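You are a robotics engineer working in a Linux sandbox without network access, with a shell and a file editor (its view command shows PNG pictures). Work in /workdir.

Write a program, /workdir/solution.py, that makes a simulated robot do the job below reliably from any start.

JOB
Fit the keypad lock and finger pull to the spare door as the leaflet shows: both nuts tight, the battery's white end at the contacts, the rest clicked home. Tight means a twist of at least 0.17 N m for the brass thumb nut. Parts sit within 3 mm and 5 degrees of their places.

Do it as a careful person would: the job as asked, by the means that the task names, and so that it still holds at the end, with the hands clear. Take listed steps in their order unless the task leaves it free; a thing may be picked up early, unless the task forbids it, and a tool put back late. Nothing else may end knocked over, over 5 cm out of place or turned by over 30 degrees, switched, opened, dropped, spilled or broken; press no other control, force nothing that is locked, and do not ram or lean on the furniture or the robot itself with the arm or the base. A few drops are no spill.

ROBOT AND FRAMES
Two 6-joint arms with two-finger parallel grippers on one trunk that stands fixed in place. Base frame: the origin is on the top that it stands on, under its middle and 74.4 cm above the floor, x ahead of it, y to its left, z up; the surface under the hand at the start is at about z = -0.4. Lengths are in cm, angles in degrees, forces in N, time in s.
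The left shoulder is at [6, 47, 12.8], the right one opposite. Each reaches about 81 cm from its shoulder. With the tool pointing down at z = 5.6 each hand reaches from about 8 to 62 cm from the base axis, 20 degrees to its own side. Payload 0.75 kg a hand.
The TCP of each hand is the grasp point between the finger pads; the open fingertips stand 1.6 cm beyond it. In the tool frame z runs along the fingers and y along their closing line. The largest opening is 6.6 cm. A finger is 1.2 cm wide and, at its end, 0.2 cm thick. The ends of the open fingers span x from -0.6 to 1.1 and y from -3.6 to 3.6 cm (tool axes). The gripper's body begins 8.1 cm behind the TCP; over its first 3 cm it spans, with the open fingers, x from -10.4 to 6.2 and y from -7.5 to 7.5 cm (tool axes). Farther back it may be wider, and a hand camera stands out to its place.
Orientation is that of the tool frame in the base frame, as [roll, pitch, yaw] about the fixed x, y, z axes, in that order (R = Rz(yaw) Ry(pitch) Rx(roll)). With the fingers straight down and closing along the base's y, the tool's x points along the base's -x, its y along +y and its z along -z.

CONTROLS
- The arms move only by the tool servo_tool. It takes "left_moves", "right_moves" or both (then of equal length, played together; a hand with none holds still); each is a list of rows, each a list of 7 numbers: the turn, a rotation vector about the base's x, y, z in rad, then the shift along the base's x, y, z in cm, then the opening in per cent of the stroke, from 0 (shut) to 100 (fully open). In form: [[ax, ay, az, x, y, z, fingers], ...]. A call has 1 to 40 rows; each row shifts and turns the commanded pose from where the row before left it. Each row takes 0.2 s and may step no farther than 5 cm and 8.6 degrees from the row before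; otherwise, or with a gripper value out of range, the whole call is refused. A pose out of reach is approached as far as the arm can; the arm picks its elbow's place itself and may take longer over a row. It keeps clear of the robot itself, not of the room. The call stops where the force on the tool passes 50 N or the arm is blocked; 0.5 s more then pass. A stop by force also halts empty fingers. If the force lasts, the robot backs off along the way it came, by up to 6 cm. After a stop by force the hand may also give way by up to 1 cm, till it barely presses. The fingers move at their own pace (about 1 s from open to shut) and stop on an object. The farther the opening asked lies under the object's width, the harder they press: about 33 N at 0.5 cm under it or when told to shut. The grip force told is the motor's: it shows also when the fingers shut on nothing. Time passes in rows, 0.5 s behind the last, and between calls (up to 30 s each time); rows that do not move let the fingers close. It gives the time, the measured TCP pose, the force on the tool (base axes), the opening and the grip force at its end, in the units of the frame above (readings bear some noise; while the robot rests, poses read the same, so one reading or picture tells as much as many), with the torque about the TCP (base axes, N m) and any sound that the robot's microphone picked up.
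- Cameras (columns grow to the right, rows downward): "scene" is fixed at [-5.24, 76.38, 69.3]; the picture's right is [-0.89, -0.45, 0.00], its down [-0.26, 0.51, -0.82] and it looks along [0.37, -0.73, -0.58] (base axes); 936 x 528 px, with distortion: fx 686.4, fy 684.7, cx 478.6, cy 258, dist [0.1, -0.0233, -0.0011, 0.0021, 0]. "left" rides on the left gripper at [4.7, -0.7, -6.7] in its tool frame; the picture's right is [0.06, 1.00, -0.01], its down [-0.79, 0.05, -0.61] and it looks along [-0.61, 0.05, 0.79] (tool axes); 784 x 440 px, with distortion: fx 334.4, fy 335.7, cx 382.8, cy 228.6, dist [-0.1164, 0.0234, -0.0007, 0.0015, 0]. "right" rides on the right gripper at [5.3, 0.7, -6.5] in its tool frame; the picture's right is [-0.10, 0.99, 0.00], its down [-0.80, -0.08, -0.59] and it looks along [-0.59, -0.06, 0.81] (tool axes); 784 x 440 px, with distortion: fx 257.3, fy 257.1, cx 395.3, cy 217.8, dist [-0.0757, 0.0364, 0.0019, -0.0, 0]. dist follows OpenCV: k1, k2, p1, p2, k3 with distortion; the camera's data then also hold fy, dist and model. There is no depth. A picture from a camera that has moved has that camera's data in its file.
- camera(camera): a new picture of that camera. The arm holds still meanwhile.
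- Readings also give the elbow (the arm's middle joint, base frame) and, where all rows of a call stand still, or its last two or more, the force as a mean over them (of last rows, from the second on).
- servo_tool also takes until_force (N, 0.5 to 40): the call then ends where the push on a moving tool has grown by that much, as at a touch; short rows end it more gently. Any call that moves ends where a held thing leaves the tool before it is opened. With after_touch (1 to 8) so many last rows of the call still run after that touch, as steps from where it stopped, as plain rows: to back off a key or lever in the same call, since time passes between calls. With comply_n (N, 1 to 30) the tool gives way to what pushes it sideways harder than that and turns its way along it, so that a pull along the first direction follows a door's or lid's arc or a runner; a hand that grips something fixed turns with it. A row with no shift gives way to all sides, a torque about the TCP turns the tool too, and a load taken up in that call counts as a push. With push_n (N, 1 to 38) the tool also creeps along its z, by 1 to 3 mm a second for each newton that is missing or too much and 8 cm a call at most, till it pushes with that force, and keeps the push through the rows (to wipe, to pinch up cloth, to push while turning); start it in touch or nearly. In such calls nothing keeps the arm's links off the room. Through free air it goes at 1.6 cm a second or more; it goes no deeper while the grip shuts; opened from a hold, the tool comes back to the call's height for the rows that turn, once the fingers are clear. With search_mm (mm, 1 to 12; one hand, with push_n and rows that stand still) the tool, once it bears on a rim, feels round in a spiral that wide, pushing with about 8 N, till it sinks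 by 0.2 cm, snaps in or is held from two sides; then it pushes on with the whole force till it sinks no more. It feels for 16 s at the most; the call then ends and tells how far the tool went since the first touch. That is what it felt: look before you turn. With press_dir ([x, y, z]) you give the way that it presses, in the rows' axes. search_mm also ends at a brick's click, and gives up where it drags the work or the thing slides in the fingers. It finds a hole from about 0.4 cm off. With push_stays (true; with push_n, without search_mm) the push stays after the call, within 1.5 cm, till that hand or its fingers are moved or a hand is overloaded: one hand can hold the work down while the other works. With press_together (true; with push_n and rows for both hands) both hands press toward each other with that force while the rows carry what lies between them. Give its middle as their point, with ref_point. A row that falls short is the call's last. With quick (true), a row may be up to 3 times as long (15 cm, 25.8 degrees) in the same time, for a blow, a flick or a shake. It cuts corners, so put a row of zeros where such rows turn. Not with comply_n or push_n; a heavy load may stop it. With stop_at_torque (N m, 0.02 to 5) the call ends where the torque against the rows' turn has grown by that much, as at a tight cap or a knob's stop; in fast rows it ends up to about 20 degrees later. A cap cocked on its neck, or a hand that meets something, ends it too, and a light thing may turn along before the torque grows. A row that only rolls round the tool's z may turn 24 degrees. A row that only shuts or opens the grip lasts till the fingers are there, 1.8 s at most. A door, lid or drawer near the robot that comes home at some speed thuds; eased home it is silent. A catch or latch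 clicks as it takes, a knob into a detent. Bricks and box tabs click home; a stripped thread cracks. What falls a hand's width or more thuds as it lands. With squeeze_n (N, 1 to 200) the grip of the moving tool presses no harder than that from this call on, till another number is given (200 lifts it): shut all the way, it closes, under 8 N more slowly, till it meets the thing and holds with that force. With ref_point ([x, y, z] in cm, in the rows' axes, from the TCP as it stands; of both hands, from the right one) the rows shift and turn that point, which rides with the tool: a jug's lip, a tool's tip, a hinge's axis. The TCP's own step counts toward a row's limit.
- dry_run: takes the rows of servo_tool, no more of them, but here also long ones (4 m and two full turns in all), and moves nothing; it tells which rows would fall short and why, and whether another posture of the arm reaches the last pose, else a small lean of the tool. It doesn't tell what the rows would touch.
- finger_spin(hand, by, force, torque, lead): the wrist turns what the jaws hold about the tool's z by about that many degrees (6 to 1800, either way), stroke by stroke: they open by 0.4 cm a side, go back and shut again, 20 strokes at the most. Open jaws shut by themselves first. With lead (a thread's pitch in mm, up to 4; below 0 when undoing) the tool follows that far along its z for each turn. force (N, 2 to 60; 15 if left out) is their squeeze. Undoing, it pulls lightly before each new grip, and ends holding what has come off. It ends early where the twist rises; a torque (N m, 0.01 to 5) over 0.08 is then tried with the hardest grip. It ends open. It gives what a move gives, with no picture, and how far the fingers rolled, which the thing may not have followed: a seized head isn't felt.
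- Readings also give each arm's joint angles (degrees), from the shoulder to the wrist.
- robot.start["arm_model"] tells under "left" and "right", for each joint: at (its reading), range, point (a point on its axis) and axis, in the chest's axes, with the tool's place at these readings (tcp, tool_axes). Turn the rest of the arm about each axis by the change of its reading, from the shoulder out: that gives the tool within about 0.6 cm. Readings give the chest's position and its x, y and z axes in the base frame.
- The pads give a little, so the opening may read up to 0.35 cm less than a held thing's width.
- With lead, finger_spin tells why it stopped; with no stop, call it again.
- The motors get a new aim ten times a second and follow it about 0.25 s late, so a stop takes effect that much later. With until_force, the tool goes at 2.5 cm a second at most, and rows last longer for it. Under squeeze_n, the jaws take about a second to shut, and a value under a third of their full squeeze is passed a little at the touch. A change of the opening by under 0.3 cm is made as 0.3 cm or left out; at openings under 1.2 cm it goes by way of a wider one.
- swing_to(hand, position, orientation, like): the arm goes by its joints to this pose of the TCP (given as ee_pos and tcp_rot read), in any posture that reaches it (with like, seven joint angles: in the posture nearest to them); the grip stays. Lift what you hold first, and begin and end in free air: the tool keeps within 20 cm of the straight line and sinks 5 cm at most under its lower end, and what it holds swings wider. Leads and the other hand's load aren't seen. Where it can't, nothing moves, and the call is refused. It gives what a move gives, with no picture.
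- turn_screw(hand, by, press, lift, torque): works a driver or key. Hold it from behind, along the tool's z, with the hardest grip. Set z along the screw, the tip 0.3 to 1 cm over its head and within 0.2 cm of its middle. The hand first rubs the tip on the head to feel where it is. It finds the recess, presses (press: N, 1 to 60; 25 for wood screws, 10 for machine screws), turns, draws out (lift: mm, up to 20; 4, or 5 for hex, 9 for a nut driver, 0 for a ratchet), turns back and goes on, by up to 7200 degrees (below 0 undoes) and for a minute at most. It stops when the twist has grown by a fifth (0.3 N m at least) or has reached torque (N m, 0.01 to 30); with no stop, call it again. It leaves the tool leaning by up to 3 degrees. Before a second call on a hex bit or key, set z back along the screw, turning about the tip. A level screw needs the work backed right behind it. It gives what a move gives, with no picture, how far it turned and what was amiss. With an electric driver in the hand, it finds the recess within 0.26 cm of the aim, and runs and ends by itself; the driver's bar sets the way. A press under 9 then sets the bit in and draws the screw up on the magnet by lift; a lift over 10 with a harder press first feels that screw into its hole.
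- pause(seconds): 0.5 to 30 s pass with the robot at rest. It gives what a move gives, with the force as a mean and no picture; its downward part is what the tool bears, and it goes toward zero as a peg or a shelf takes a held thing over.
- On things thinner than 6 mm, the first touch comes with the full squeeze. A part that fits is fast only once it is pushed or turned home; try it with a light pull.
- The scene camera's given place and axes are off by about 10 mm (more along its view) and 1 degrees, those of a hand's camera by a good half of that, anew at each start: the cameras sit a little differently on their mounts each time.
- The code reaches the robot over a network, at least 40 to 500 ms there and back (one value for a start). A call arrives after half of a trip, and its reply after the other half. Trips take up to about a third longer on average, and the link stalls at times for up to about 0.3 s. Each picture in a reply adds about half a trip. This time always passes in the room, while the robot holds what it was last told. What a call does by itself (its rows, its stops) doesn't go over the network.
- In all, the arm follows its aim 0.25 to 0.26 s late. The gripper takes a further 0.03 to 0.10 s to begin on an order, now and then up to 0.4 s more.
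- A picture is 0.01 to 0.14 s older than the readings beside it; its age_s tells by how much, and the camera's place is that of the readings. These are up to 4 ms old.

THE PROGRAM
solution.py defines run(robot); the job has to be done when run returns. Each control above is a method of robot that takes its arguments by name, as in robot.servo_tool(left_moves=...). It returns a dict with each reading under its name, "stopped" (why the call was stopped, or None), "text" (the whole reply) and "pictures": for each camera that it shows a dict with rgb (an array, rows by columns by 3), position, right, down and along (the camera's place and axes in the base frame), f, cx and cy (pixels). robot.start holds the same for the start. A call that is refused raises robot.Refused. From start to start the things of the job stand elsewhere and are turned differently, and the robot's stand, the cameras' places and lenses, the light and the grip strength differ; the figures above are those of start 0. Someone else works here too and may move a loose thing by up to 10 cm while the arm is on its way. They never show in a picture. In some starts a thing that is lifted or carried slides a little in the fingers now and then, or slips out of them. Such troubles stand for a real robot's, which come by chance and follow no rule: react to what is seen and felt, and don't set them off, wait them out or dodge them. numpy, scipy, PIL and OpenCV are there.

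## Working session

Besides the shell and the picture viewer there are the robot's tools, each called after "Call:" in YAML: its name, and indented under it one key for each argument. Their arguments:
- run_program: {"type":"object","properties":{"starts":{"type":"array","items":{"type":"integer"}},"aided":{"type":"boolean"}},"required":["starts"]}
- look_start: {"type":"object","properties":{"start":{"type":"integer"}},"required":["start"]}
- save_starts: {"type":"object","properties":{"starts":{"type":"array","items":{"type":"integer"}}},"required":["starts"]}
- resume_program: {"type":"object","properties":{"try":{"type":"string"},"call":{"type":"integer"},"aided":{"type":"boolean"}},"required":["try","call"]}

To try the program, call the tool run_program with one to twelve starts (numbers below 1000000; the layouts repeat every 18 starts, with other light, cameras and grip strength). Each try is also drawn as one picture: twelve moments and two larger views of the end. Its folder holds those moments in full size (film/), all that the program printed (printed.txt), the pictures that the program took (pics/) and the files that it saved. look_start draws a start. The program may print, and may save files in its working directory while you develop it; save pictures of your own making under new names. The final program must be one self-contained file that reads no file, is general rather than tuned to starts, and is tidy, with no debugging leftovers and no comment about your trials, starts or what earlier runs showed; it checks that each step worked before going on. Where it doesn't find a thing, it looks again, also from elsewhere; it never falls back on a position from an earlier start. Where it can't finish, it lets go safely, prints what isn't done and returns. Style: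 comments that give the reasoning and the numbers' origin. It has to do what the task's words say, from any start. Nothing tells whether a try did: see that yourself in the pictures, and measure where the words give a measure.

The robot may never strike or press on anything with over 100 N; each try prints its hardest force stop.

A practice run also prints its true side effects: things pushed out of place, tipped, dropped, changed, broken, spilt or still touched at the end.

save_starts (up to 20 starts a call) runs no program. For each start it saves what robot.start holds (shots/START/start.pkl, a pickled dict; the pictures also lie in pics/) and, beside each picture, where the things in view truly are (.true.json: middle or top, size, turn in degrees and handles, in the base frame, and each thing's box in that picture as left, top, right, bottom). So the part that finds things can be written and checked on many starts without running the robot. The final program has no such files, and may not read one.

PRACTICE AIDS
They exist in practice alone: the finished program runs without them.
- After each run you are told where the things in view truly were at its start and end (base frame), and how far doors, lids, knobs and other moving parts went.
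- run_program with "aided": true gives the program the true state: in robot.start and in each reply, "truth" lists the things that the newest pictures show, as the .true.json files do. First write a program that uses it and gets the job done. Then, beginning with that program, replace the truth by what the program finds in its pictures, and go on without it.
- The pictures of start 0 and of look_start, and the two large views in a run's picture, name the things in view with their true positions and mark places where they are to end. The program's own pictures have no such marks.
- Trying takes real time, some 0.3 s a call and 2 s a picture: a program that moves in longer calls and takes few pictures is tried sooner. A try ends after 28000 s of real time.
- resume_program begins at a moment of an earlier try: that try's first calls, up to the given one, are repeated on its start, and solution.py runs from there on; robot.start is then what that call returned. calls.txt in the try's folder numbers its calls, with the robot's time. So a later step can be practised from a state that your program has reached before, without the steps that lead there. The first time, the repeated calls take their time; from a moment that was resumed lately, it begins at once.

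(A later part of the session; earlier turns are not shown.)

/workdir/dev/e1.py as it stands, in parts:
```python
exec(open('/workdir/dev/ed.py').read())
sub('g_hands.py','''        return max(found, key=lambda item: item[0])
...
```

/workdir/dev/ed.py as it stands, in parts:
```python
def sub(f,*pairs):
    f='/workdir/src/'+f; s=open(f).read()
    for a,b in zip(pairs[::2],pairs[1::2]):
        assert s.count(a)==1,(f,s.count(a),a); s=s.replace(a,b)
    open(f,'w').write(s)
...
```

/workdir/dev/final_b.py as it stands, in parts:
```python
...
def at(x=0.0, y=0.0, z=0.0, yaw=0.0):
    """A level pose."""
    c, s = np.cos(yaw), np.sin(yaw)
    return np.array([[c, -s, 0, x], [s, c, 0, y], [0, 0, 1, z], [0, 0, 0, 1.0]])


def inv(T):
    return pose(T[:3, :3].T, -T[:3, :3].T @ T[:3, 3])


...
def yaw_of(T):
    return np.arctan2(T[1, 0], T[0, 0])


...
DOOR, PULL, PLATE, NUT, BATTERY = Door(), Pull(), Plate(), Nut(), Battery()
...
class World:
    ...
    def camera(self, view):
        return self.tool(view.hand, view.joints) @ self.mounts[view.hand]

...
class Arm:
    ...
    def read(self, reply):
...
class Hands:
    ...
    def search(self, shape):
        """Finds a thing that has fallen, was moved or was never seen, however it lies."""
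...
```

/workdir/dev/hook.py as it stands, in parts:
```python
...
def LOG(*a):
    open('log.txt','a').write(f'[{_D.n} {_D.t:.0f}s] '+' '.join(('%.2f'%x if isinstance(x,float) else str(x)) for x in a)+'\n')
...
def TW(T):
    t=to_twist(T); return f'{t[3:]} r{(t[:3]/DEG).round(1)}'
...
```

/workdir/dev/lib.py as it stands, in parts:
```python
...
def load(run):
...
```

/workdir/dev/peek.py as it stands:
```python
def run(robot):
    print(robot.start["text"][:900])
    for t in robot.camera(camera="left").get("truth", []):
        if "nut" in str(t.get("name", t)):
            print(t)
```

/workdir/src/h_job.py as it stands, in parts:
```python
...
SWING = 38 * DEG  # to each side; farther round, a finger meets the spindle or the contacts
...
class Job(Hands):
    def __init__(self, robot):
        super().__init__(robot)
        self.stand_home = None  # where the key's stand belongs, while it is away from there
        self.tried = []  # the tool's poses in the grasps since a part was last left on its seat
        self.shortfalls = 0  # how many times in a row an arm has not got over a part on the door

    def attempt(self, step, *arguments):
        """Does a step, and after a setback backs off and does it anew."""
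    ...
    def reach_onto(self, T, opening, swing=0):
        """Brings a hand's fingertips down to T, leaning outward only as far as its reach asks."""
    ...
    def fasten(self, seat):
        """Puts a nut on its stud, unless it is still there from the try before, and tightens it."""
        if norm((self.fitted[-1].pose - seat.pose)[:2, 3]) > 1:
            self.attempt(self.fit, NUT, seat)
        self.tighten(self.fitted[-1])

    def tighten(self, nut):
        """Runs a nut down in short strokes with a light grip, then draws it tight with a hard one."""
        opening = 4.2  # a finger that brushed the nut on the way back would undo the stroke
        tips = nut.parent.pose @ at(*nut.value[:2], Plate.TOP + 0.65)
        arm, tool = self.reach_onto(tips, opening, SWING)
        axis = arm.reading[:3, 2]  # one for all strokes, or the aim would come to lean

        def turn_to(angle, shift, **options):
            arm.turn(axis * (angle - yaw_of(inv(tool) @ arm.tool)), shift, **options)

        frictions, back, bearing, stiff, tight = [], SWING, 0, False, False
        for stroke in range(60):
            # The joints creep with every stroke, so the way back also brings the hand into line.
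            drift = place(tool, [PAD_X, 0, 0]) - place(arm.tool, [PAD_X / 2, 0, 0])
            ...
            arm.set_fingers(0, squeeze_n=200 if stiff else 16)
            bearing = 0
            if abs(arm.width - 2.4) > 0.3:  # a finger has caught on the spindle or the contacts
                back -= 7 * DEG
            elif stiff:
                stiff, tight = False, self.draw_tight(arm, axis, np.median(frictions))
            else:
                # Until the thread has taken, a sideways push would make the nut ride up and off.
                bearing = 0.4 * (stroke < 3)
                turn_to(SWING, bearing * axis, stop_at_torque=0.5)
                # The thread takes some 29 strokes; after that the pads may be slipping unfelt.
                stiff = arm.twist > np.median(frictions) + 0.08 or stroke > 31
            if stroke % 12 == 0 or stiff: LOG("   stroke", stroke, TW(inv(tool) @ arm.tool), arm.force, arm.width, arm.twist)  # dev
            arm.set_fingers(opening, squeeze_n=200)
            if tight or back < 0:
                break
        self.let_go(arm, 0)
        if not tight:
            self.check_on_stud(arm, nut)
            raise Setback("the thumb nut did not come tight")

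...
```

Call:
run_program:
  starts: [127,133,135,115]
  aided: true

```text
start 127: the program ran to its end; ended at 1799 s after 929 calls; force stops 0; side effects: none; picture: runs/051_start127/film.png
truly, at the start (base frame, cm): lock plate middle [37.4, 15.1, 1.5], turned 105.0 degrees; blue finger pull middle [53.2, -31.8, 0.3], turned -78.0 degrees; brass thumb nut middle [9.6, -24.1, 0.0], turned 8.0 degrees; brass thumb nut middle [28.8, -26.9, 0.0], turned 20.0 degrees; green block battery middle [39.2, 26.5, 0.2], turned -137.0 degrees; keypad cover middle [8.2, 29.9, 0.9], turned 130.0 degrees; silver lock knob middle [14.4, -26.9, 0.6], turned -179.0 degrees; red master key middle [22.3, -43.3, 2.0], turned 77.0 degrees; keypad lock leaflet middle [66.3, 22.7, 13.6], turned -91.0 degrees; key stand middle [22.3, -43.3, 0.2], turned -103.0 degrees
truly, at the end (base frame, cm): lock plate middle [36.5, 7.2, 5.3], turned -91.0 degrees; blue finger pull middle [36.3, -0.4, 2.7], turned -91.0 degrees; keypad cover middle [36.5, 7.2, 5.0], turned -91.0 degrees; silver lock knob middle [33.1, 7.3, 7.8], turned -91.0 degrees; red master key middle [33.1, 7.3, 9.9], turned 88.0 degrees; key stand middle [22.3, -43.4, 0.2], turned -103.0 degrees
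A catch has let go.
The lock and the pull are fitted.

start 133: the program ran to its end; ended at 1550 s after 893 calls; force stops 0; side effects: none; picture: runs/051_start133/film.png
truly, at the start (base frame, cm): lock plate middle [38.8, 14.2, 2.2], turned 41.0 degrees; blue finger pull middle [33.0, -32.0, 1.0], turned -144.0 degrees; brass thumb nut middle [4.6, -19.3, 0.7], turned -79.0 degrees; brass thumb nut middle [14.9, -33.7, 0.7], turned 77.0 degrees; green block battery middle [25.8, -41.9, 0.9], turned -27.0 degrees; keypad cover middle [33.3, 36.1, 1.6], turned -39.0 degrees; silver lock knob middle [46.3, 30.9, 1.3], turned 122.0 degrees; red master key middle [41.8, -43.0, 2.7], turned 92.0 degrees; key stand middle [41.8, -43.0, 0.9], turned -88.0 degrees; keypad lock leaflet middle [65.1, 17.3, 13.2], turned -90.0 degrees
truly, at the end (base frame, cm): lock plate middle [35.9, 3.1, 6.0], turned -92.0 degrees; blue finger pull middle [35.5, -4.4, 3.3], turned -92.0 degrees; keypad cover middle [35.9, 3.1, 5.7], turned -92.0 degrees; silver lock knob middle [32.5, 3.2, 8.5], turned 88.0 degrees; red master key middle [32.5, 3.2, 10.6], turned 87.0 degrees; key stand middle [41.2, -43.0, 0.9], turned -87.0 degrees
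The lock and the pull are fitted.

start 135: the program ran to its end; ended at 1543 s after 844 calls; force stops 0; side effects: none; picture: runs/051_start135/film.png
truly, at the start (base frame, cm): lock plate middle [36.9, 7.3, 2.2], turned 155.0 degrees; blue finger pull middle [40.6, -43.1, 1.0], turned 153.0 degrees; brass thumb nut middle [58.1, 14.5, 0.7], turned -59.0 degrees; brass thumb nut middle [9.2, -26.3, 0.7], turned 114.0 degrees; green block battery middle [29.3, -29.1, 0.9], turned -30.0 degrees; keypad cover middle [27.9, 27.4, 1.5], turned -103.0 degrees; silver lock knob middle [19.2, -46.7, 1.2], turned 23.0 degrees; red master key middle [29.1, -40.3, 2.6], turned 121.0 degrees; key stand middle [29.1, -40.3, 0.9], turned -61.0 degrees
truly, at the end (base frame, cm): lock plate middle [39.1, 2.6, 6.0], turned -98.0 degrees; blue finger pull middle [37.9, -4.9, 3.3], turned 82.0 degrees; keypad cover middle [39.1, 2.6, 5.6], turned -98.0 degrees; silver lock knob middle [35.7, 3.0, 8.4], turned 82.0 degrees; red master key middle [35.7, 3.0, 10.6], turned -98.0 degrees; key stand middle [28.5, -40.6, 0.9], turned -61.0 degrees
A catch has let go.
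The lock and the pull are fitted.

start 115: the program ran to its end; ended at 1601 s after 873 calls; force stops 0; side effects: none; picture: runs/051_start115/film.png
truly, at the start (base frame, cm): lock plate middle [38.8, 14.2, 2.2], turned 41.0 degrees; blue finger pull middle [33.0, -32.0, 1.0], turned -144.0 degrees; brass thumb nut middle [4.6, -19.3, 0.7], turned -79.0 degrees; brass thumb nut middle [14.9, -33.7, 0.7], turned 77.0 degrees; green block battery middle [25.8, -41.9, 0.9], turned -27.0 degrees; keypad cover middle [33.3, 36.1, 1.6], turned -39.0 degrees; silver lock knob middle [46.3, 30.9, 1.3], turned 122.0 degrees; red master key middle [41.8, -43.0, 2.7], turned 92.0 degrees; keypad lock leaflet middle [65.1, 17.3, 13.3], turned -90.0 degrees; key stand middle [41.8, -43.0, 0.9], turned -88.0 degrees
truly, at the end (base frame, cm): lock plate middle [35.9, 3.2, 6.0], turned -92.0 degrees; blue finger pull middle [35.5, -4.4, 3.3], turned -92.0 degrees; keypad cover middle [35.9, 3.2, 5.7], turned -92.0 degrees; silver lock knob middle [32.5, 3.3, 8.5], turned 87.0 degrees; red master key middle [32.5, 3.3, 10.6], turned 86.0 degrees; key stand middle [41.1, -42.9, 0.9], turned -88.0 degrees
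The lock and the pull are fitted.
```

```bash
cd /workdir; cp dev/final_b.py solution.py; for s in 127 133 135 115; do echo "## $s"; grep -B3 -A2 "stopped\|held down" runs/051_start$s/log.txt | grep -v "weak\|settle\|dry_run\|torque grew\|stroke\|twist" | sed 's/  */ /g; s/\b0\././g' | cut -c1-170 | grep -B3 -A2 "force\|held down" | head -16; grep "slid" runs/051_start$s/log.txt | sed 's/  */ /g; s/\b0\././g'; done
```

```text
## 127
[161 333s] slid 4.50 [.93 .32 .03] r[.1 .6 .5] [ 4.7 -6.9 5.6]
## 133
[83 163s] slid 2.50 [.14 .32 .01] r[. .3 .3] [5. 2.8 1.9]
[174 290s] slid 4.50 [ .2 -.17 .06] r[-.2 .2 .3] [ 3.9 -5.5 4.2]
## 135
[154 290s] slid 12.50 [-.47 .12 .06] r[-.2 -.3 .4] [ 4.3 -5.2 4.3]
[597 1147s] slid 2.50 [-.31 .19 .15] r[-.2 -.1 -.2] [3. 4.1 2.2]
## 115
[83 172s] slid 2.50 [.14 .27 .02] r[-.2 .2 .3] [4.2 3.5 3.4]
[152 274s] slid 4.50 [ .63 -.4 .1 ] r[.3 .3 .6] [ 3.7 -6. 4.6]
```

```bash
cd /workdir; grep -n "def way_out" -A32 src/f_plan.py; python - <<'EOF'
import glob
fs=sorted(glob.glob('runs/050_start127/pics/*.png'),key=lambda f:int(f.split('/')[-1].split('_')[0]))
fs=[f for f in fs if not f.split('/')[-1].startswith('000')]
L=[l.split() for l in open('runs/050_start127/calls.txt')]
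cams=[l for l in L if l[-1]=='camera']; print(len(fs),len(cams))
m={int(f.split('/')[-1].split('_')[0]):int(c[0]) for f,c in zip(fs,cams)}
print({k:m[k] for k in m if 140<k<200})
print(';'.join(' '.join(l[:2]) for l in L[m[167]:m[190]]))
EOF
```

```text
180:def way_out(room, hand, shape, T, grasp):
181-    """The moves by which a thing has to slide before it can be lifted; None if it cannot."""
182-    points, floor = place(T, shape_points(shape)), underside(shape, T)
183-    grown = points + np.c_[unit(points[:, :2] - T[:2, 3]) * 0.3, 0 * points[:, 0]]
184-    column = np.vstack([grown + lift * UP for lift in (1.1, 2, 3)])
185-    if room.gap(column) > 0.2 and grasp.width:
186-        return []
187-
188-    def moved(heading, turn, distance):
189-        shift = T[:2, 3] + distance * np.array([np.cos(heading * DEG), np.sin(heading * DEG)])
190-        return at(*shift, 0, turn * distance * DEG) @ at(*-T[:2, 3])
191-
192-    def can_lift(move, cost):
193-        return grasp.width or any(grasp_cost(room, hand, shape, move @ T, other) < cost
194-                                  for other in grasps(shape, T) if other.width and other.cost < cost)
195-
196-    # The spindle and the contacts may rest against the door's edge, and the pull fills the gap
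197-    # under it: so only what is lower than that gap, or well higher, has to keep clear.
198-    sliding = off_floor(np.vstack([points[abs(points[:, 2] - floor - 2.1) > 0.26],
199-                                   place(T @ grasp.tool, hand_points(grasp.width))]), floor)
200-    least = min(room.gap(sliding) - 0.03, 0.25)
201-    for turns in [(0,), (3, -3, 6, -6)][:2 if grasp.width else 1]:  # degrees for each cm
202-        ways = list(product(ROUND, turns))
203-        for distance in range(1, 16):
204-            moves = {way: moved(*way, distance) for way in ways}
205-            ways = [way for way, move in moves.items() if room.gap(place(move, sliding)) > least
206-                    and strain(hand, move @ T @ grasp.tool) < np.inf]
207-            gaps = [(room.gap(place(moves[way], column)), way) for way in ways]
208-            for gap, way in sorted(gaps, reverse=True):
209-                if gap > 0.7 and can_lift(moves[way], 2 + 2 * distance):
210-                    return [moved(*way, part) for part in np.arange(0.5, distance + 0.6, 0.5)]
211-    return None
121 121
{158: 131, 162: 135, 167: 140, 173: 145, 181: 152, 190: 160, 195: 165}
141 290.8;142 293.9;143 297.0;144 298.4;145 298.8;146 301.0;147 302.3;148 303.4;149 304.5;150 306.0;151 307.4;152 307.7;153 310.7;154 312.8;155 314.3;156 317.1;157 324.6;158 325.9;159 327.3;160 327.7
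```

```bash
cd /workdir; python - <<'EOF'
import glob,json
fs=sorted(glob.glob('runs/050_start127/pics/*.png'),key=lambda f:int(f.split('/')[-1].split('_')[0]))
fs=[f for f in fs if not f.split('/')[-1].startswith('000')]
L=[l.split() for l in open('runs/050_start127/calls.txt')]
cams=[l for l in L if l[-1]=='camera']
out=[];prev=0
for f,c in zip(fs,cams):
    n=int(c[0])
    if n>690 or n-prev>20: out.append(f"{n}{f.split('_')[-1][0]}{f.split('/')[-1].split('_')[0]}:{[round(v) for v in json.load(open(f[:-3]+'json'))['position']]}+{n-prev}".replace(' ',''))
    prev=n
print(' '.join(out))
EOF
```

```text
489r539:[27,-36,15]+189 702l760:[33,32,18]+139 706l764:[35,29,10]+4 710l768:[35,29,10]+4 716l774:[35,29,8]+6 723l781:[33,6,16]+7 729l787:[33,6,14]+6 735l793:[33,6,14]+6 743l802:[33,6,13]+8 751l810:[30,6,20]+8 755l814:[31,13,23]+4 761l820:[0,22,23]+6 766l825:[5,26,11]+5 772l831:[5,26,9]+6 779l838:[41,7,16]+7 785l845:[41,8,15]+6 790l850:[41,8,15]+5 798l858:[41,8,13]+8 809l869:[44,8,22]+11 814l874:[40,-2,23]+5 820r880:[5,-25,17]+6 825r885:[7,-24,10]+5 831r892:[7,-24,9]+6 837r898:[8,-25,7]+6 842r903:[31,1,18]+5 846r907:[30,1,16]+4 857r918:[30,1,14]+11 868r929:[30,-3,21]+11 872r933:[40,-6,22]+4 877r938:[17,-41,18]+5 881r943:[17,-41,10]+4 887r949:[17,-41,8]+6 892r954:[22,-6,16]+5 907l969:[13,-1,22]+15 911l973:[17,-1,17]+4 916l978:[17,-1,17]+5 921l983:[17,-1,15]+5 928l991:[32,12,22]+7 934l997:[32,12,20]+6 938l1001:[32,12,20]+4 944l1007:[32,12,20]+6 947l1010:[32,12,20]+3 955l1018:[32,11,20]+8 960l1023:[32,11,20]+5 966l1029:[32,12,20]+6 971l1034:[32,12,20]+5 979l1043:[32,12,20]+8 982l1046:[32,11,20]+3 987l1051:[32,11,20]+5 993l1057:[32,12,20]+6 998l1062:[32,12,20]+5 1004l1068:[32,12,20]+6 1009l1073:[32,12,20]+5 1017l1081:[32,12,20]+8 1028l1092:[32,12,18]+11 1036l1100:[32,15,25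]+8 1040l1104:[39,15,28]+4 1046r1111:[21,-10,20]+6 1051r1116:[21,-5,14]+5 1057r1122:[21,-5,12]+6 1063r1128:[17,-41,11]+6
```

```bash
cd /workdir; python - <<'EOF'
L=[l.split() for l in open('runs/050_start127/calls.txt')]
t=[float(l[1]) for l in L]
for a in list(range(300,490,20)): print(a+1,' '.join(f"{t[i]-t[i-1]:.1f}" for i in range(a,min(a+20,489))))
EOF
```

```text
301 7.0 1.5 4.3 3.1 3.1 2.2 2.1 2.3 3.1 1.6 2.3 1.6 1.2 1.1 1.1 1.1 1.1 1.1 1.1 1.1
321 1.1 1.1 1.1 1.0 1.2 1.1 1.5 1.3 2.4 2.0 2.2 1.6 1.8 1.2 1.3 2.9 1.3 1.2 1.4 2.1
341 1.2 3.1 3.1 2.1 2.1 2.1 3.1 1.4 3.1 2.1 3.1 1.6 3.1 2.3 3.1 1.7 3.1 2.2 3.1 2.1
361 3.1 2.1 3.1 1.6 3.1 2.3 3.1 2.1 3.4 2.0 3.1 1.7 3.2 2.0 3.1 1.5 3.1 2.3 3.0 1.7
381 3.1 2.1 3.1 1.6 3.1 2.1 3.1 1.5 3.1 2.1 3.1 1.5 3.1 2.3 3.0 1.9 3.1 2.3 3.1 1.5
401 3.1 2.1 3.1 1.5 3.1 2.1 3.1 1.5 2.3 1.5 1.1 1.1 1.1 1.1 1.1 1.1 1.1 1.2 1.1 1.1
421 1.0 1.1 1.1 1.1 1.5 2.3 2.1 3.0 1.6 3.1 2.1 3.0 1.5 3.1 2.5 3.0 1.6 3.0 2.1 3.3
441 1.7 3.1 2.1 3.1 1.5 3.1 2.1 3.1 1.4 3.1 2.1 3.1 1.5 3.1 2.3 3.1 1.5 3.0 2.1 3.1
461 1.5 3.3 2.1 3.1 1.5 3.1 2.1 4.0 1.5 2.3 1.6 1.1 1.1 1.1 1.1 1.1 1.1 1.5 1.3 1.9
481 1.7 0.8 1.5 4.3 1.3 0.4 4.8 1.5 0.3
```

```bash
cd /workdir; cat > solution.py <<'EOF'
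def run(robot):
    s = robot.start
    print(s["stopped"], [s[k] for k in ("left_ee_pos", "left_tcp_rot", "left_wrist_force", "left_gripper_width", "left_joint angles")])
    robot.camera(camera="left")
EOF
```

```text
(no output)
```

Call:
resume_program:
  try: "050_start127"
  call: 333
  aided: true

```text
start 127: the program ran to its end; ended at 622 s after 1 calls; force stops 2, the hardest at 55 N; side effects: the hand isn't clear of lock nut0; picture: runs/052_start127/film.png
truly, at the start (base frame, cm): lock plate middle [37.4, 15.1, 1.5], turned 105.0 degrees; blue finger pull middle [53.2, -31.8, 0.3], turned -78.0 degrees; brass thumb nut middle [9.6, -24.1, 0.0], turned 8.0 degrees; brass thumb nut middle [28.8, -26.9, 0.0], turned 20.0 degrees; green block battery middle [39.2, 26.5, 0.2], turned -137.0 degrees; keypad cover middle [8.2, 29.9, 0.9], turned 130.0 degrees; silver lock knob middle [14.4, -26.9, 0.6], turned -179.0 degrees; red master key middle [22.3, -43.3, 2.0], turned 77.0 degrees; keypad lock leaflet middle [66.3, 22.7, 13.6], turned -91.0 degrees; key stand middle [22.3, -43.3, 0.2], turned -103.0 degrees
truly, at the end (base frame, cm): lock plate middle [36.4, 7.1, 5.3], turned -92.0 degrees; blue finger pull middle [36.3, -0.4, 2.7], turned -91.0 degrees; brass thumb nut middle [29.8, 7.3, 5.4], turned -115.0 degrees; brass thumb nut middle [28.8, -26.9, 0.0], turned 20.0 degrees; green block battery middle [39.2, 26.5, 0.2], turned -137.0 degrees; keypad cover middle [8.2, 29.9, 0.9], turned 130.0 degrees; silver lock knob middle [14.4, -26.9, 0.6], turned -179.0 degrees; red master key middle [22.3, -43.3, 2.0], turned 77.0 degrees; key stand middle [22.3, -43.3, 0.2], turned -103.0 degrees; keypad lock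 leaflet middle [66.3, 22.7, 13.6], turned -91.0 degrees
None [[28.89, 7.77, 7.92], [173.8, -7.1, 169.9], [-1.5, -1.6, -6.4], 4.1, [59.2, 29.3, 0.0, 77.0, 1.3, 83.1, 48.4]]
```

```bash
cd /workdir; cp solution.py dev/peek.py; cp dev/final_b.py solution.py
```

```text
(no output)
```

```bash
cd /workdir; cp dev/peek.py solution.py
```

```text
(no output)
```

Call:
resume_program:
  try: "050_start127"
  call: 326
  aided: true

```text
start 127: the program ran to its end; ended at 609 s after 1 calls; force stops 0; side effects: lock plate is still touched; lock nut0 is still touched; picture: runs/053_start127/film.png
truly, at the start (base frame, cm): lock plate middle [37.4, 15.1, 1.5], turned 105.0 degrees; blue finger pull middle [53.2, -31.8, 0.3], turned -78.0 degrees; brass thumb nut middle [9.6, -24.1, 0.0], turned 8.0 degrees; brass thumb nut middle [28.8, -26.9, 0.0], turned 20.0 degrees; green block battery middle [39.2, 26.5, 0.2], turned -137.0 degrees; keypad cover middle [8.2, 29.9, 0.9], turned 130.0 degrees; silver lock knob middle [14.4, -26.9, 0.6], turned -179.0 degrees; red master key middle [22.3, -43.3, 2.0], turned 77.0 degrees; keypad lock leaflet middle [66.3, 22.7, 13.6], turned -91.0 degrees; key stand middle [22.3, -43.3, 0.2], turned -103.0 degrees
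truly, at the end (base frame, cm): lock plate middle [36.3, 7.1, 5.3], turned -91.0 degrees; blue finger pull middle [36.3, -0.4, 2.7], turned -91.0 degrees; brass thumb nut middle [29.8, 7.3, 5.4], turned -86.0 degrees; brass thumb nut middle [28.8, -26.9, 0.0], turned 20.0 degrees; green block battery middle [39.2, 26.5, 0.2], turned -137.0 degrees; keypad cover middle [8.2, 29.9, 0.9], turned 130.0 degrees; silver lock knob middle [14.4, -26.9, 0.6], turned -179.0 degrees; red master key middle [22.3, -43.3, 2.0], turned 77.0 degrees; key stand middle [22.3, -43.3, 0.2], turned -103.0 degrees; keypad lock leaflet middle [66.3, 22.7, 13.6], turned -91.0 degrees
None [[29.42, 6.84, 6.01], [-178.4, -0.6, 170.2], [2.1, -5.7, -0.2], 2.27, [59.1, 25.8, 0.0, 86.3, 1.6, 67.2, 48.6]]
```

Call:
resume_program:
  try: "050_start127"
  call: 330
  aided: true

```text
start 127: the program ran to its end; ended at 616 s after 1 calls; force stops 1, the hardest at 52 N; side effects: lock plate is still touched; lock nut0 is still touched; picture: runs/054_start127/film.png
truly, at the start (base frame, cm): lock plate middle [37.4, 15.1, 1.5], turned 105.0 degrees; blue finger pull middle [53.2, -31.8, 0.3], turned -78.0 degrees; brass thumb nut middle [9.6, -24.1, 0.0], turned 8.0 degrees; brass thumb nut middle [28.8, -26.9, 0.0], turned 20.0 degrees; green block battery middle [39.2, 26.5, 0.2], turned -137.0 degrees; keypad cover middle [8.2, 29.9, 0.9], turned 130.0 degrees; silver lock knob middle [14.4, -26.9, 0.6], turned -179.0 degrees; red master key middle [22.3, -43.3, 2.0], turned 77.0 degrees; keypad lock leaflet middle [66.3, 22.7, 13.6], turned -91.0 degrees; key stand middle [22.3, -43.3, 0.2], turned -103.0 degrees
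truly, at the end (base frame, cm): lock plate middle [36.3, 7.1, 5.3], turned -91.0 degrees; blue finger pull middle [36.3, -0.4, 2.7], turned -91.0 degrees; brass thumb nut middle [29.8, 7.3, 5.4], turned -86.0 degrees; brass thumb nut middle [28.8, -26.9, 0.0], turned 20.0 degrees; green block battery middle [39.2, 26.5, 0.2], turned -137.0 degrees; keypad cover middle [8.2, 29.9, 0.9], turned 130.0 degrees; silver lock knob middle [14.4, -26.9, 0.6], turned -179.0 degrees; red master key middle [22.3, -43.3, 2.0], turned 77.0 degrees; key stand middle [22.3, -43.3, 0.2], turned -103.0 degrees; keypad lock leaflet middle [66.3, 22.7, 13.6], turned -91.0 degrees
stopped in row 4 (left hand): the force on the tool passed its limit at 52 N (the readings are from after the stop); the commanded pose is now the measured one [[29.57, 7.61, 6.11], [177.4, -3.7, 170.0], [0.0, -1.0, -5.4], 3.96, [58.7, 28.0, 0.0, 82.5, 1.1, 74.0, 48.2]]
```

```bash
cd /workdir; cp dev/final_b.py solution.py; python - <<'EOF'
import cv2,glob,numpy as np
L=[cv2.resize(cv2.rotate(cv2.imread(sorted(glob.glob(f'runs/{r}_start127/pics/*left.png'),key=lambda f:int(f.split('/')[-1].split('_')[0]))[-1]),cv2.ROTATE_180)[120:420,190:600],None,fx=1,fy=1) for r in ('053','054','052')]
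cv2.imwrite('dev/m.jpg',np.hstack(L))
EOF
```

```text
(no output)
```

View /workdir/dev/m.jpg

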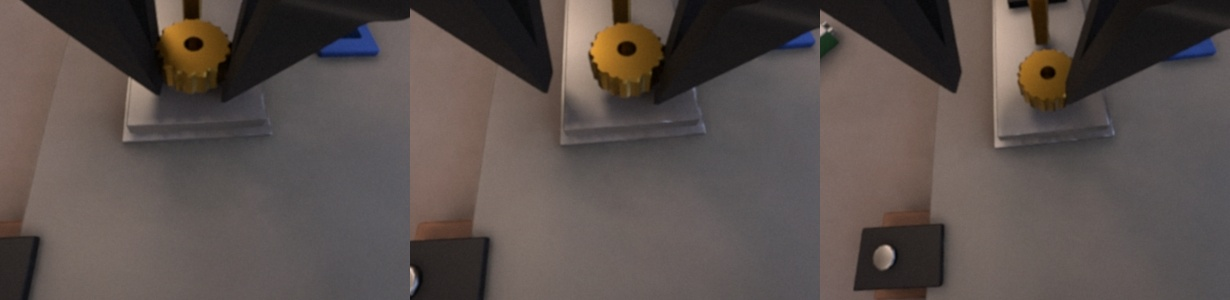

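```bash
cd /workdir; python - <<'EOF'
import glob,re,collections
for r in ('041','050'):
    o=[]
    for d in sorted(glob.glob(f'runs/{r}_start*')):
        L=[l.split() for l in open(d+'/calls.txt')]; c=[i for i,l in enumerate(L) if l[-1]=='camera']
        o.append(d[-3:]+':'+','.join(str(b-a) for a,b in zip(c,c[1:]) if b-a>28))
    print(r,' '.join(o))
C=collections.Counter()
for f in glob.glob('runs/0[345]*_start*/log.txt'):
    last=None
    for l in open(f):
        m=re.search(r'stroke (\d+)',l)
        if m: last=int(m[1])
        if '== ' in l and last is not None:
            C[last]+=1
            if last<26: print(f,last)
            last=None
        if '!!' in l: last=None
print(sorted(C.items()))
EOF
cat > /tmp/e.py <<'EOF'
exec(open('/workdir/dev/ed.py').read())
sub('h_job.py',
'''not got over a part on the door
''','''not got over a part on the door
        self.turns = 0  # by how many the fingers have wound the present nut on
''',
'''            self.attempt(self.fit, NUT, seat)
''','''            self.attempt(self.fit, NUT, seat)
            self.turns = 0
''',
'''        arm, tool = self.reach_onto(tips, opening, SWING)
''','''        sag = at(z=-0.25)  # it comes with the first turn, and must not bring the tips onto the plate
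        arm, tool = self.reach_onto(inv(sag) @ tips, opening, SWING)
        tool = sag @ tool
''',
'''                bearing = 0.4 * (stroke < 3)
                turn_to(SWING, bearing * axis, stop_at_torque=0.5)
                # The thread takes some 29 strokes; after that the pads may be slipping unfelt.
                stiff = arm.twist > np.median(frictions) + 0.08 or stroke > 31
''','''                bearing, start = 0.4 * (self.turns < 0.5), arm.tool
                turn_to(SWING, bearing * axis, stop_at_torque=0.5)
                self.turns += yaw_of(inv(start) @ arm.tool) / (2 * np.pi)
                # The thread takes some six turns. What resists much earlier is a caught finger,
                # and later the pads may be slipping unfelt.
                stiff = self.turns > (5.2 if arm.twist > np.median(frictions) + 0.08 else 6.7)
''',
'''LOG("   stroke", stroke, TW''','''LOG("   stroke", stroke, self.turns, TW''')
EOF
python /tmp/e.py; python dev/build.py
```

```text
041 115:145,136 116:168,153 117:158,216 118:137,156 119:188,145 120:140,217 121:152,146 122:162,144 123:148,146 124: 125: 126:159,140
050 127:189,139 128: 129:151,150 130:146,137 131:140,164 132:193,142 133:139,149 134:158,140 135:141,141 136:131,138 137:148,142 138:139,140
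runs/051_start127/log.txt 1
runs/030_start60/log.txt 0
runs/039_start99/log.txt 3
[(0, 1), (1, 1), (3, 1), (26, 1), (27, 2), (28, 56), (29, 37), (30, 11), (31, 7), (32, 11), (34, 1), (36, 1), (39, 1), (50, 1)]
```

```bash
cd /workdir; for r in 051_start127 030_start60 039_start99; do echo "## $r"; sed -n '/== thumb nut/,/== battery/p' runs/$r/log.txt | grep "stroke\|twist\|!!\|==\|seated" | sed 's/  */ /g; s/\b0\././g' | cut -c1-130 | head -16; done; python dev/nutz.py 051; echo; cat dev/nutz.py
```

```text
## 051_start127
[204 405s] == thumb nut
[341 657s] seated thumb nut .93 [-.1 -.01 -.04 -. ] truth-est [.48 .03 .1 ] yaw -.0 tilt 0
[350 686s] stroke 0 [-.12 -.14 .32] r[ 1. -.3 37.7] [ 1.4 -1.7 4.9] 2.38 .07
[358 708s] stroke 2 [-.01 -.07 .59] r[ .8 -. 37.2] [ 3. -6.6 5.1] 2.38 .21
[375 729s] twist [-.09 -.04 -.04 -.05 -.02 -.06 -.07 -.02 -.03 -.05 -.01 -.01 -.02 -.01] .10 .60
[411 821s] stroke 12 [-.07 -.1 .01] r[ .5 -.2 37.5] [ 3.2 -7.2 -2.8] 2.41 .12
[459 941s] stroke 24 [-.01 -.09 -.13] r[ . .4 37.2] [ .5 -.4 .2] 2.41 .11
[479 991s] stroke 29 [ .06 -.02 -.1 ] r[-.1 .8 36.9] [ .3 -1.6 .1] 2.38 .19
[488 1003s] twist [.07 .17 .34 .3 .35 .35] .08 .15
[492 1010s] == thumb nut
[584 1174s] seated thumb nut .96 [-.03 -.09 -.04 -. ] truth-est [.35 .11 .16] yaw -.0 tilt 0
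[593 1198s] stroke 0 [-.13 -.14 .33] r[ 1. -.4 37.8] [-1. -.7 1.9] 2.38 .13
[597 1208s] stroke 1 [-.15 -.19 .53] r[ 1.1 -.3 37.5] [ 3.9 -6.5 4.4] 2.38 .20
[606 1220s] twist [. .28 .3 .26 .31 .33] .11 .19
[610 1231s] == battery
## 030_start60
[190 349s] == thumb nut
[293 509s] seated thumb nut .96 [ .08 -. -.13 . ] truth-est [-.07 -.29 .32] yaw .0 tilt 0
[302 536s] stroke 0 [ .07 -.14 .52] r[ .5 .3 37.3] [-2.5 1.8 -.8] 2.26 .44
[331 567s] twist [-.09 .1 .14 .12 .08 .16 .14 .11 .17 .15 .1 .18 .16 .16 .22 .21 .19 .16 .21 .18 .19 .19 .2 .22 .21 .21] .07 .60
[335 573s] == thumb nut
[387 656s] seated thumb nut .97 [-.02 .17 -.15 -. ] truth-est [-.15 -.72 .22] yaw -.0 tilt 0
[391 669s] !! the left arm cannot reach [44. 1. 8.]
[397 678s] !! the left arm cannot reach [44. 1. 8.]
[403 688s] !! the left arm cannot reach [44. 1. 8.]
[409 697s] !! the left arm cannot reach [44. 1. 8.]
[415 706s] !! the left arm cannot reach [44. 1. 8.]
[421 716s] !! the left arm cannot reach [44. 1. 8.]
[427 725s] !! the left arm cannot reach [44. 1. 8.]
[434 736s] !! the left arm cannot reach [44. 1. 8.]
[438 742s] !!!! stop the left arm cannot reach [44. 1. 8.]
## 039_start99
[198 323s] == thumb nut
[248 392s] seated thumb nut .88 [-.1 .1 -.18 . ] truth-est [ .39 -.35 .37] yaw -.0 tilt 0
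[260 424s] stroke 0 [-.04 -.21 .48] r[ .4 .1 37.9] [-1.9 . .4] 2.37 .07
[288 486s] stroke 7 [-.18 -.32 .11] r[ .3 .1 37.5] [ 5.6 -11.7 .5] 2.42 .14
[305 501s] twist [-.02 .02 .01 .01 .03 .03 .04 .02 .05 .03 .04 .02 .07 .05] .06 .60
[321 536s] stroke 12 [-.18 -.32 .06] r[ .5 .2 37.7] [ 1.5 -5.3 -.6] 2.42 .10
[369 641s] stroke 24 [-.1 -.25 -.15] r[ .4 .4 37.7] [-1.4 -.8 -1.5] 2.42 .11
[389 686s] stroke 29 [ .5 .2 -.01] r[-.6 2. 37.3] [-2. 1.5 2.8] 2.35 .29
[397 694s] twist [-.02 .31 .31 .36 .38] .07 .15
[401 699s] == thumb nut
[464 791s] seated thumb nut .97 [-.05 . -.04 -. ] truth-est [ .41 -.26 .2 ] yaw -.0 tilt 0
[472 812s] stroke 0 [-.23 -.18 -.23] r[ 1.7 -.3 37.9] [ 9.8 -12.2 7.2] 2.37 .12
[488 847s] stroke 4 [-.19 -.12 -.05] r[ 1.7 -.2 37.5] [-5.9 5.4 -.3] 2.37 .15
[505 862s] twist [-.04 .04 .05 -.03 .02 .06 .05 .06 .03 .01 -.03 .07 .03 .09] .07 .60
[533 923s] stroke 12 [-.1 -.09 .16] r[ 1.3 .4 37.5] [-6.5 6.1 -.1] 2.42 .12
[581 1030s] stroke 24 [.28 .19 .02] r[ .5 1. 37.4] [-10.9 14.9 -.4] 2.37 .11
15 1.0 1.0 | 27 1.0 1.6 | 33 1.0 1.0 | 35 1.0 1.0 | 
import pickle,glob,sys,numpy as np
for r in sorted(sum([glob.glob(f'/workdir/runs/{a}*/dev.pkl') for a in sys.argv[1:]],[])):
    V=pickle.load(open(r,'rb'))['views']; L=open(r[:-7]+'log.txt').read()
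    import re
    m=re.search(r'\[(\d+) \d+s\] == battery',L)
    if not m: continue
    z={}
    for v in V:
        if v['n']>int(m[1]):
            p=[t for t in v['truth'] if t['name']=='lock plate']
            for t in v['truth']:
                if 'nut' in t['name'] and p: z[t['centre'][0]>p[0]['centre'][0]]=round(t['foot_top_z'][0]-p[0]['foot_top_z'][0],2)
    print(r.split('/')[-2][-2:],z.get(False),z.get(True),end=' | ')
```

```bash
cd /workdir; cat > dev/clear.py <<'EOF'
import glob,re,sys,numpy as np
np.set_printoptions(precision=2,suppress=True,linewidth=170)
A=[];B=[];T=[];N=[]
for f in sorted(sum([glob.glob(f'/workdir/runs/{a}*_start*/log.txt') for a in sys.argv[1:]],[])):
    last=None;e=0;tw=None
    for l in open(f):
        m=re.search(r'seated thumb nut \S+ \[([^\]]*)\] truth-est \[([^\]]*)\]',l)
        if m: e=float(m[1].split()[2])+float(m[2].split()[2])
        m=re.search(r'stroke (\d+) (\S*?) ?\[([^\]]*)\]',l)
        if m:
            last=(int(m[1]),0.65-float(m[3].split()[2])-e,m[2])
            if last[0]==0: B.append(last[1])
        m=re.search(r'twist \[([^\]]*)\]',l)
        if m: tw=np.mean([float(x) for x in m[1].split()][-5:])
        if '== ' in l and last is not None:
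            if last[0]>5 or last[2]: A.append(last[1]); T.append(tw); N+= [float(last[2])] if last[2] else []
            else: print('early',f[-22:],last)
            last=None
        if '!!' in l: last=None
for n,x in (('first',B),('last',A),('twist',T),('turns',N)):
    if x: print(n,len(x),np.percentile(x,[0,5,25,50,75,95,100]))
EOF
python dev/clear.py 03 04 05
```

```text
early ns/030_start60/log.txt (0, -0.06, '')
early ns/039_start99/log.txt (3, 0.43999999999999995, '')
early s/051_start127/log.txt (1, 0.0, '')
first 147 [-0.2   0.02  0.19  0.29  0.4   0.56  1.33]
last 129 [0.   0.29 0.44 0.5  0.6  0.82 0.96]
twist 129 [0.2  0.22 0.24 0.26 0.28 0.31 0.37]
```

```bash
cd /workdir; cat > /tmp/e.py <<'EOF'
exec(open('/workdir/dev/ed.py').read())
sub('h_job.py','Plate.TOP + 0.65)','Plate.TOP + 0.7)',
'''+ 0.08 else 6.7)
''','''+ 0.08 else 6.7)
                stiff &= (tool - arm.tool)[2, 3] < 0.3  # fingertips on the plate would feign a torque
''')
EOF
python /tmp/e.py; python dev/build.py; sed -n '/def fasten/,/def draw_tight/p' src/h_job.py
```

```text
    def fasten(self, seat):
        """Puts a nut on its stud, unless it is still there from the try before, and tightens it."""
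        if norm((self.fitted[-1].pose - seat.pose)[:2, 3]) > 1:
            self.attempt(self.fit, NUT, seat)
            self.turns = 0
        self.tighten(self.fitted[-1])

    def tighten(self, nut):
        """Runs a nut down in short strokes with a light grip, then draws it tight with a hard one."""
        opening = 4.2  # a finger that brushed the nut on the way back would undo the stroke
        tips = nut.parent.pose @ at(*nut.value[:2], Plate.TOP + 0.7)
        sag = at(z=-0.25)  # it comes with the first turn, and must not bring the tips onto the plate
        arm, tool = self.reach_onto(inv(sag) @ tips, opening, SWING)
        tool = sag @ tool
        axis = arm.reading[:3, 2]  # one for all strokes, or the aim would come to lean

        def turn_to(angle, shift, **options):
            arm.turn(axis * (angle - yaw_of(inv(tool) @ arm.tool)), shift, **options)

        frictions, back, bearing, stiff, tight = [], SWING, 0, False, False
        for stroke in range(60):
            # The joints creep with every stroke, so the way back also brings the hand into line.
            drift = place(tool, [PAD_X, 0, 0]) - place(arm.tool, [PAD_X / 2, 0, 0])
            turn_to(-back / 4 if stiff else -back, 0.25 * drift * (abs(drift) > 0.1) - bearing * axis)
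            frictions.append(abs(arm.twist))
            arm.set_fingers(0, squeeze_n=200 if stiff else 16)
            bearing = 0
            if abs(arm.width - 2.4) > 0.3:  # a finger has caught on the spindle or the contacts
                back -= 7 * DEG
            elif stiff:
                stiff, tight = False, self.draw_tight(arm, axis, np.median(frictions))
            else:
                # Until the thread has taken, a sideways push would make the nut ride up and off.
                bearing, start = 0.4 * (self.turns < 0.5), arm.tool
                turn_to(SWING, bearing * axis, stop_at_torque=0.5)
                self.turns += yaw_of(inv(start) @ arm.tool) / (2 * np.pi)
                # The thread takes some six turns. What resists much earlier is a caught finger,
                # and later the pads may be slipping unfelt.
                stiff = self.turns > (5.2 if arm.twist > np.median(frictions) + 0.08 else 6.7)
                stiff &= (tool - arm.tool)[2, 3] < 0.3  # fingertips on the plate would feign a torque
            if stroke % 12 == 0 or stiff: LOG("   stroke", stroke, self.turns, TW(inv(tool) @ arm.tool), arm.force, arm.width, arm.twist)  # dev
            arm.set_fingers(opening, squeeze_n=200)
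            if tight or back < 0:
                break
        self.let_go(arm, 0)
        if not tight:
            self.check_on_stud(arm, nut)
            raise Setback("the thumb nut did not come tight")

    def check_on_stud(self, arm, nut):
        """Looks for the nut at any height of the thread. If it has fallen off, it is sought anew."""
        doubt = [DEG] * 3 + [0.12] * 3
        shares = [self.world.fit([view], NUT, at(z=-drop) @ nut.pose, doubt, own=nut).share
                  for view in self.views_onto(arm, nut) for drop in (0, 0.25, 0.5)]
        LOG("   on stud", np.array(shares), TRUTH(NUT, nut.pose))  # dev
        if max(shares) < 0.6:  # a bare stud gives about 0.3, a nut on it 0.9
            self.lose(self.fitted.pop(), "has come off its stud")

    def draw_tight(self, arm, axis, friction):
```

Call:
run_program:
  starts: [127,60,125,117,121,122,123,126]
  aided: true

```text
start 127: the program ran to its end; ended at 1977 s after 990 calls; force stops 0; side effects: none; picture: runs/055_start127/film.png
truly, at the start (base frame, cm): lock plate middle [37.4, 15.1, 1.5], turned 105.0 degrees; blue finger pull middle [53.2, -31.8, 0.3], turned -78.0 degrees; brass thumb nut middle [9.6, -24.1, 0.0], turned 8.0 degrees; brass thumb nut middle [28.8, -26.9, 0.0], turned 20.0 degrees; green block battery middle [39.2, 26.5, 0.2], turned -137.0 degrees; keypad cover middle [8.2, 29.9, 0.9], turned 130.0 degrees; silver lock knob middle [14.4, -26.9, 0.6], turned -179.0 degrees; red master key middle [22.3, -43.3, 2.0], turned 77.0 degrees; keypad lock leaflet middle [66.3, 22.7, 13.6], turned -91.0 degrees; key stand middle [22.3, -43.3, 0.2], turned -103.0 degrees
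truly, at the end (base frame, cm): lock plate middle [36.5, 7.2, 5.3], turned -91.0 degrees; blue finger pull middle [36.3, -0.4, 2.7], turned -91.0 degrees; keypad cover middle [36.5, 7.2, 5.0], turned -91.0 degrees; silver lock knob middle [33.1, 7.2, 7.8], turned -91.0 degrees; red master key middle [33.1, 7.2, 9.9], turned 90.0 degrees; key stand middle [22.5, -43.3, 0.2], turned -103.0 degrees
The lock and the pull are fitted.

start 60: the program ran to its end; ended at 1718 s after 909 calls; force stops 1, the hardest at 50 N; side effects: none; picture: runs/055_start60/film.png
truly, at the start (base frame, cm): lock plate middle [35.5, 7.6, 1.5], turned 130.0 degrees; blue finger pull middle [35.5, -50.4, 0.3], turned -7.0 degrees; brass thumb nut middle [4.6, -18.4, 0.0], turned 93.0 degrees; brass thumb nut middle [15.5, -29.5, 0.0], turned 38.0 degrees; green block battery middle [55.1, 12.1, 0.2], turned 16.0 degrees; keypad cover middle [40.5, 27.6, 0.9], turned 26.0 degrees; silver lock knob middle [20.0, -45.3, 0.6], turned -48.0 degrees; red master key middle [28.8, -40.3, 2.0], turned 90.0 degrees; key stand middle [28.8, -40.3, 0.2], turned -90.0 degrees; keypad lock leaflet middle [67.8, -2.3, 12.8], turned -100.0 degrees
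truly, at the end (base frame, cm): lock plate middle [36.9, 0.7, 5.3], turned -98.0 degrees; blue finger pull middle [35.9, -6.8, 2.6], turned 82.0 degrees; keypad cover middle [36.9, 0.7, 5.0], turned -98.0 degrees; silver lock knob middle [33.6, 1.2, 7.8], turned 82.0 degrees; red master key middle [33.6, 1.2, 9.9], turned 83.0 degrees; key stand middle [28.1, -40.4, 0.2], turned -90.0 degrees
The lock and the pull are fitted.

start 125: the program ran to its end; ended at 1650 s after 995 calls; force stops 0; side effects: none; picture: runs/055_start125/film.png
truly, at the start (base frame, cm): lock plate middle [20.5, 22.0, 2.2], turned -84.0 degrees; blue finger pull middle [49.2, -24.0, 1.0], turned 83.0 degrees; brass thumb nut middle [28.1, -29.1, 0.7], turned 39.0 degrees; brass thumb nut middle [21.4, -27.1, 0.7], turned -126.0 degrees; green block battery middle [33.3, 18.7, 0.9], turned -1.0 degrees; keypad cover middle [15.8, 35.2, 1.5], turned -63.0 degrees; silver lock knob middle [32.8, -25.0, 1.2], turned 148.0 degrees; red master key middle [41.8, -42.1, 2.6], turned 110.0 degrees; keypad lock leaflet middle [59.5, 28.0, 13.0], turned -75.0 degrees; key stand middle [41.8, -42.1, 0.9], turned -70.0 degrees
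truly, at the end (base frame, cm): lock plate middle [31.1, 9.5, 6.0], turned -76.0 degrees; blue finger pull middle [32.9, 2.2, 3.3], turned 104.0 degrees; keypad cover middle [31.1, 9.5, 5.6], turned -76.0 degrees; silver lock knob middle [27.8, 8.7, 8.4], turned 104.0 degrees; red master key middle [27.8, 8.7, 10.6], turned 104.0 degrees; key stand middle [41.9, -42.0, 0.9], turned -70.0 degrees; keypad lock leaflet middle [59.5, 28.0, 13.0], turned -75.0 degrees
The lock and the pull are fitted.

start 117: the program ran to its end; ended at 1625 s after 895 calls; force stops 1, the hardest at 50 N; side effects: none; picture: runs/055_start117/film.png
truly, at the start (base frame, cm): lock plate middle [36.9, 7.3, 2.2], turned 155.0 degrees; blue finger pull middle [40.6, -43.1, 1.0], turned 153.0 degrees; brass thumb nut middle [58.1, 14.5, 0.7], turned -59.0 degrees; brass thumb nut middle [9.2, -26.3, 0.7], turned 114.0 degrees; green block battery middle [29.3, -29.1, 0.9], turned -30.0 degrees; keypad cover middle [27.9, 27.4, 1.5], turned -103.0 degrees; silver lock knob middle [19.2, -46.7, 1.2], turned 23.0 degrees; red master key middle [29.1, -40.3, 2.6], turned 121.0 degrees; key stand middle [29.1, -40.3, 0.9], turned -61.0 degrees
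truly, at the end (base frame, cm): lock plate middle [39.1, 2.5, 6.0], turned -98.0 degrees; blue finger pull middle [37.9, -4.9, 3.3], turned 82.0 degrees; keypad cover middle [39.1, 2.5, 5.6], turned -98.0 degrees; silver lock knob middle [35.7, 3.0, 8.5], turned 81.0 degrees; red master key middle [35.7, 2.9, 10.6], turned -98.0 degrees; key stand middle [28.6, -40.6, 0.9], turned -60.0 degrees
Trying again: the thumb nut is not under the hand.
The lock and the pull are fitted.

start 121: the program ran to its end; ended at 1895 s after 1098 calls; force stops 0; side effects: none; picture: runs/055_start121/film.png
truly, at the start (base frame, cm): lock plate middle [35.0, 24.1, 1.6], turned 22.0 degrees; blue finger pull middle [40.4, -38.3, 0.4], turned 22.0 degrees; brass thumb nut middle [20.2, -19.4, 0.1], turned 154.0 degrees; brass thumb nut middle [35.5, -31.2, 0.1], turned 25.0 degrees; green block battery middle [36.2, -22.7, 0.2], turned 166.0 degrees; keypad cover middle [43.2, 44.0, 0.9], turned -147.0 degrees; silver lock knob middle [53.6, 23.1, 0.6], turned -125.0 degrees; red master key middle [26.8, -40.6, 2.0], turned 72.0 degrees; key stand middle [26.8, -40.6, 0.3], turned -108.0 degrees; keypad lock leaflet middle [72.2, 10.0, 13.3], turned -99.0 degrees
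truly, at the end (base frame, cm): lock plate middle [41.3, 10.4, 5.4], turned -98.0 degrees; blue finger pull middle [40.2, 3.0, 2.7], turned -97.0 degrees; keypad cover middle [41.3, 10.4, 5.0], turned -98.0 degrees; silver lock knob middle [37.9, 10.9, 7.8], turned -98.0 degrees; red master key middle [37.9, 10.9, 9.9], turned 82.0 degrees; key stand middle [26.8, -40.4, 0.3], turned -107.0 degrees
Trying again: the keypad cover is not under the hand.
The lock and the pull are fitted.

start 122: the program ran to its end; ended at 1786 s after 949 calls; force stops 0; side effects: none; picture: runs/055_start122/film.png
truly, at the start (base frame, cm): lock plate middle [37.9, 25.7, 2.1], turned 152.0 degrees; blue finger pull middle [37.7, -27.4, 0.9], turned -32.0 degrees; brass thumb nut middle [29.7, -38.5, 0.6], turned -154.0 degrees; brass thumb nut middle [16.1, -27.0, 0.6], turned 180.0 degrees; green block battery middle [26.6, -26.9, 0.8], turned -171.0 degrees; keypad cover middle [17.0, 33.3, 1.5], turned 95.0 degrees; silver lock knob middle [47.5, 25.4, 1.2], turned -78.0 degrees; red master key middle [42.8, -40.7, 2.6], turned 46.0 degrees; key stand middle [42.8, -40.7, 0.8], turned -134.0 degrees; keypad lock leaflet middle [69.3, 18.9, 13.7], turned -91.0 degrees
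truly, at the end (base frame, cm): 
Trying again: the finger pull is not under the hand.
Trying again: the battery has slipped.
Trying again: the battery cannot be got from where it lies.
Trying again: the battery cannot be got from where it lies.
Trying again: the battery cannot be got from where it lies.
Trying again: the battery cannot be got from where it lies.
Trying again: the battery cannot be got from where it lies.
Trying again: the battery cannot be got from where it lies.
Trying again: the battery cannot be got from where it lies.
Trying again: the battery cannot be got from where it lies.
Trying again: the battery cannot be got from where it lies.
Trying again: the battery cannot be got from where it lies.
Trying again: the battery cannot be got from where it lies.
Stopping: the battery cannot be got from where it lies.
Not done: battery, keypad cover, knob, key, key stand back in its place.

start 123: the program ran to its end; ended at 1756 s after 1037 calls; force stops 1, the hardest at 50 N; side effects: none; picture: runs/055_start123/film.png
truly, at the start (base frame, cm): lock plate middle [45.9, 44.1, 1.5], turned 177.0 degrees; blue finger pull middle [35.7, -27.6, 0.3], turned 76.0 degrees; brass thumb nut middle [13.7, -16.3, 0.0], turned 178.0 degrees; brass thumb nut middle [48.4, 27.4, 0.0], turned 25.0 degrees; green block battery middle [33.7, -36.6, 0.2], turned -154.0 degrees; keypad cover middle [36.8, 17.3, 0.9], turned -90.0 degrees; silver lock knob middle [38.5, -40.2, 0.6], turned 146.0 degrees; red master key middle [44.2, -44.1, 2.0], turned 120.0 degrees; key stand middle [44.2, -44.1, 0.2], turned -60.0 degrees; keypad lock leaflet middle [67.3, 9.9, 12.7], turned -89.0 degrees
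truly, at the end (base frame, cm): lock plate middle [38.1, 7.8, 5.3], turned -92.0 degrees; blue finger pull middle [37.9, 0.2, 2.6], turned 89.0 degrees; keypad cover middle [38.1, 7.8, 5.0], turned -92.0 degrees; silver lock knob middle [34.7, 7.9, 7.8], turned -92.0 degrees; red master key middle [34.8, 7.9, 9.9], turned 88.0 degrees; key stand middle [44.4, -44.2, 0.2], turned -60.0 degrees
The lock and the pull are fitted.

start 126: the program ran to its end; ended at 1836 s after 953 calls; force stops 0; side effects: none; picture: runs/055_start126/film.png
truly, at the start (base frame, cm): lock plate middle [16.9, 31.3, 1.8], turned -61.0 degrees; blue finger pull middle [64.1, -20.5, 0.6], turned -114.0 degrees; brass thumb nut middle [43.7, -30.6, 0.3], turned -1.0 degrees; brass thumb nut middle [33.1, 27.3, 0.3], turned -107.0 degrees; green block battery middle [33.2, -35.2, 0.5], turned -122.0 degrees; keypad cover middle [2.9, 12.4, 1.2], turned 103.0 degrees; silver lock knob middle [21.4, -27.4, 0.9], turned -69.0 degrees; red master key middle [45.3, -37.5, 2.3], turned -72.0 degrees; keypad lock leaflet middle [58.6, 32.5, 13.1], turned -75.0 degrees; key stand middle [45.3, -37.5, 0.5], turned -67.0 degrees
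truly, at the end (base frame, cm): lock plate middle [33.1, 8.6, 5.6], turned -76.0 degrees; blue finger pull middle [34.8, 1.2, 2.9], turned -76.0 degrees; keypad cover middle [33.1, 8.6, 5.3], turned -76.0 degrees; silver lock knob middle [29.8, 7.7, 8.1], turned -76.0 degrees; red master key middle [29.8, 7.7, 10.2], turned -76.0 degrees; key stand middle [45.3, -37.5, 0.5], turned -67.0 degrees; keypad lock leaflet middle [58.6, 32.5, 13.1], turned -75.0 degrees
Trying again: the right arm was stopped on its way.
The lock and the pull are fitted.
```

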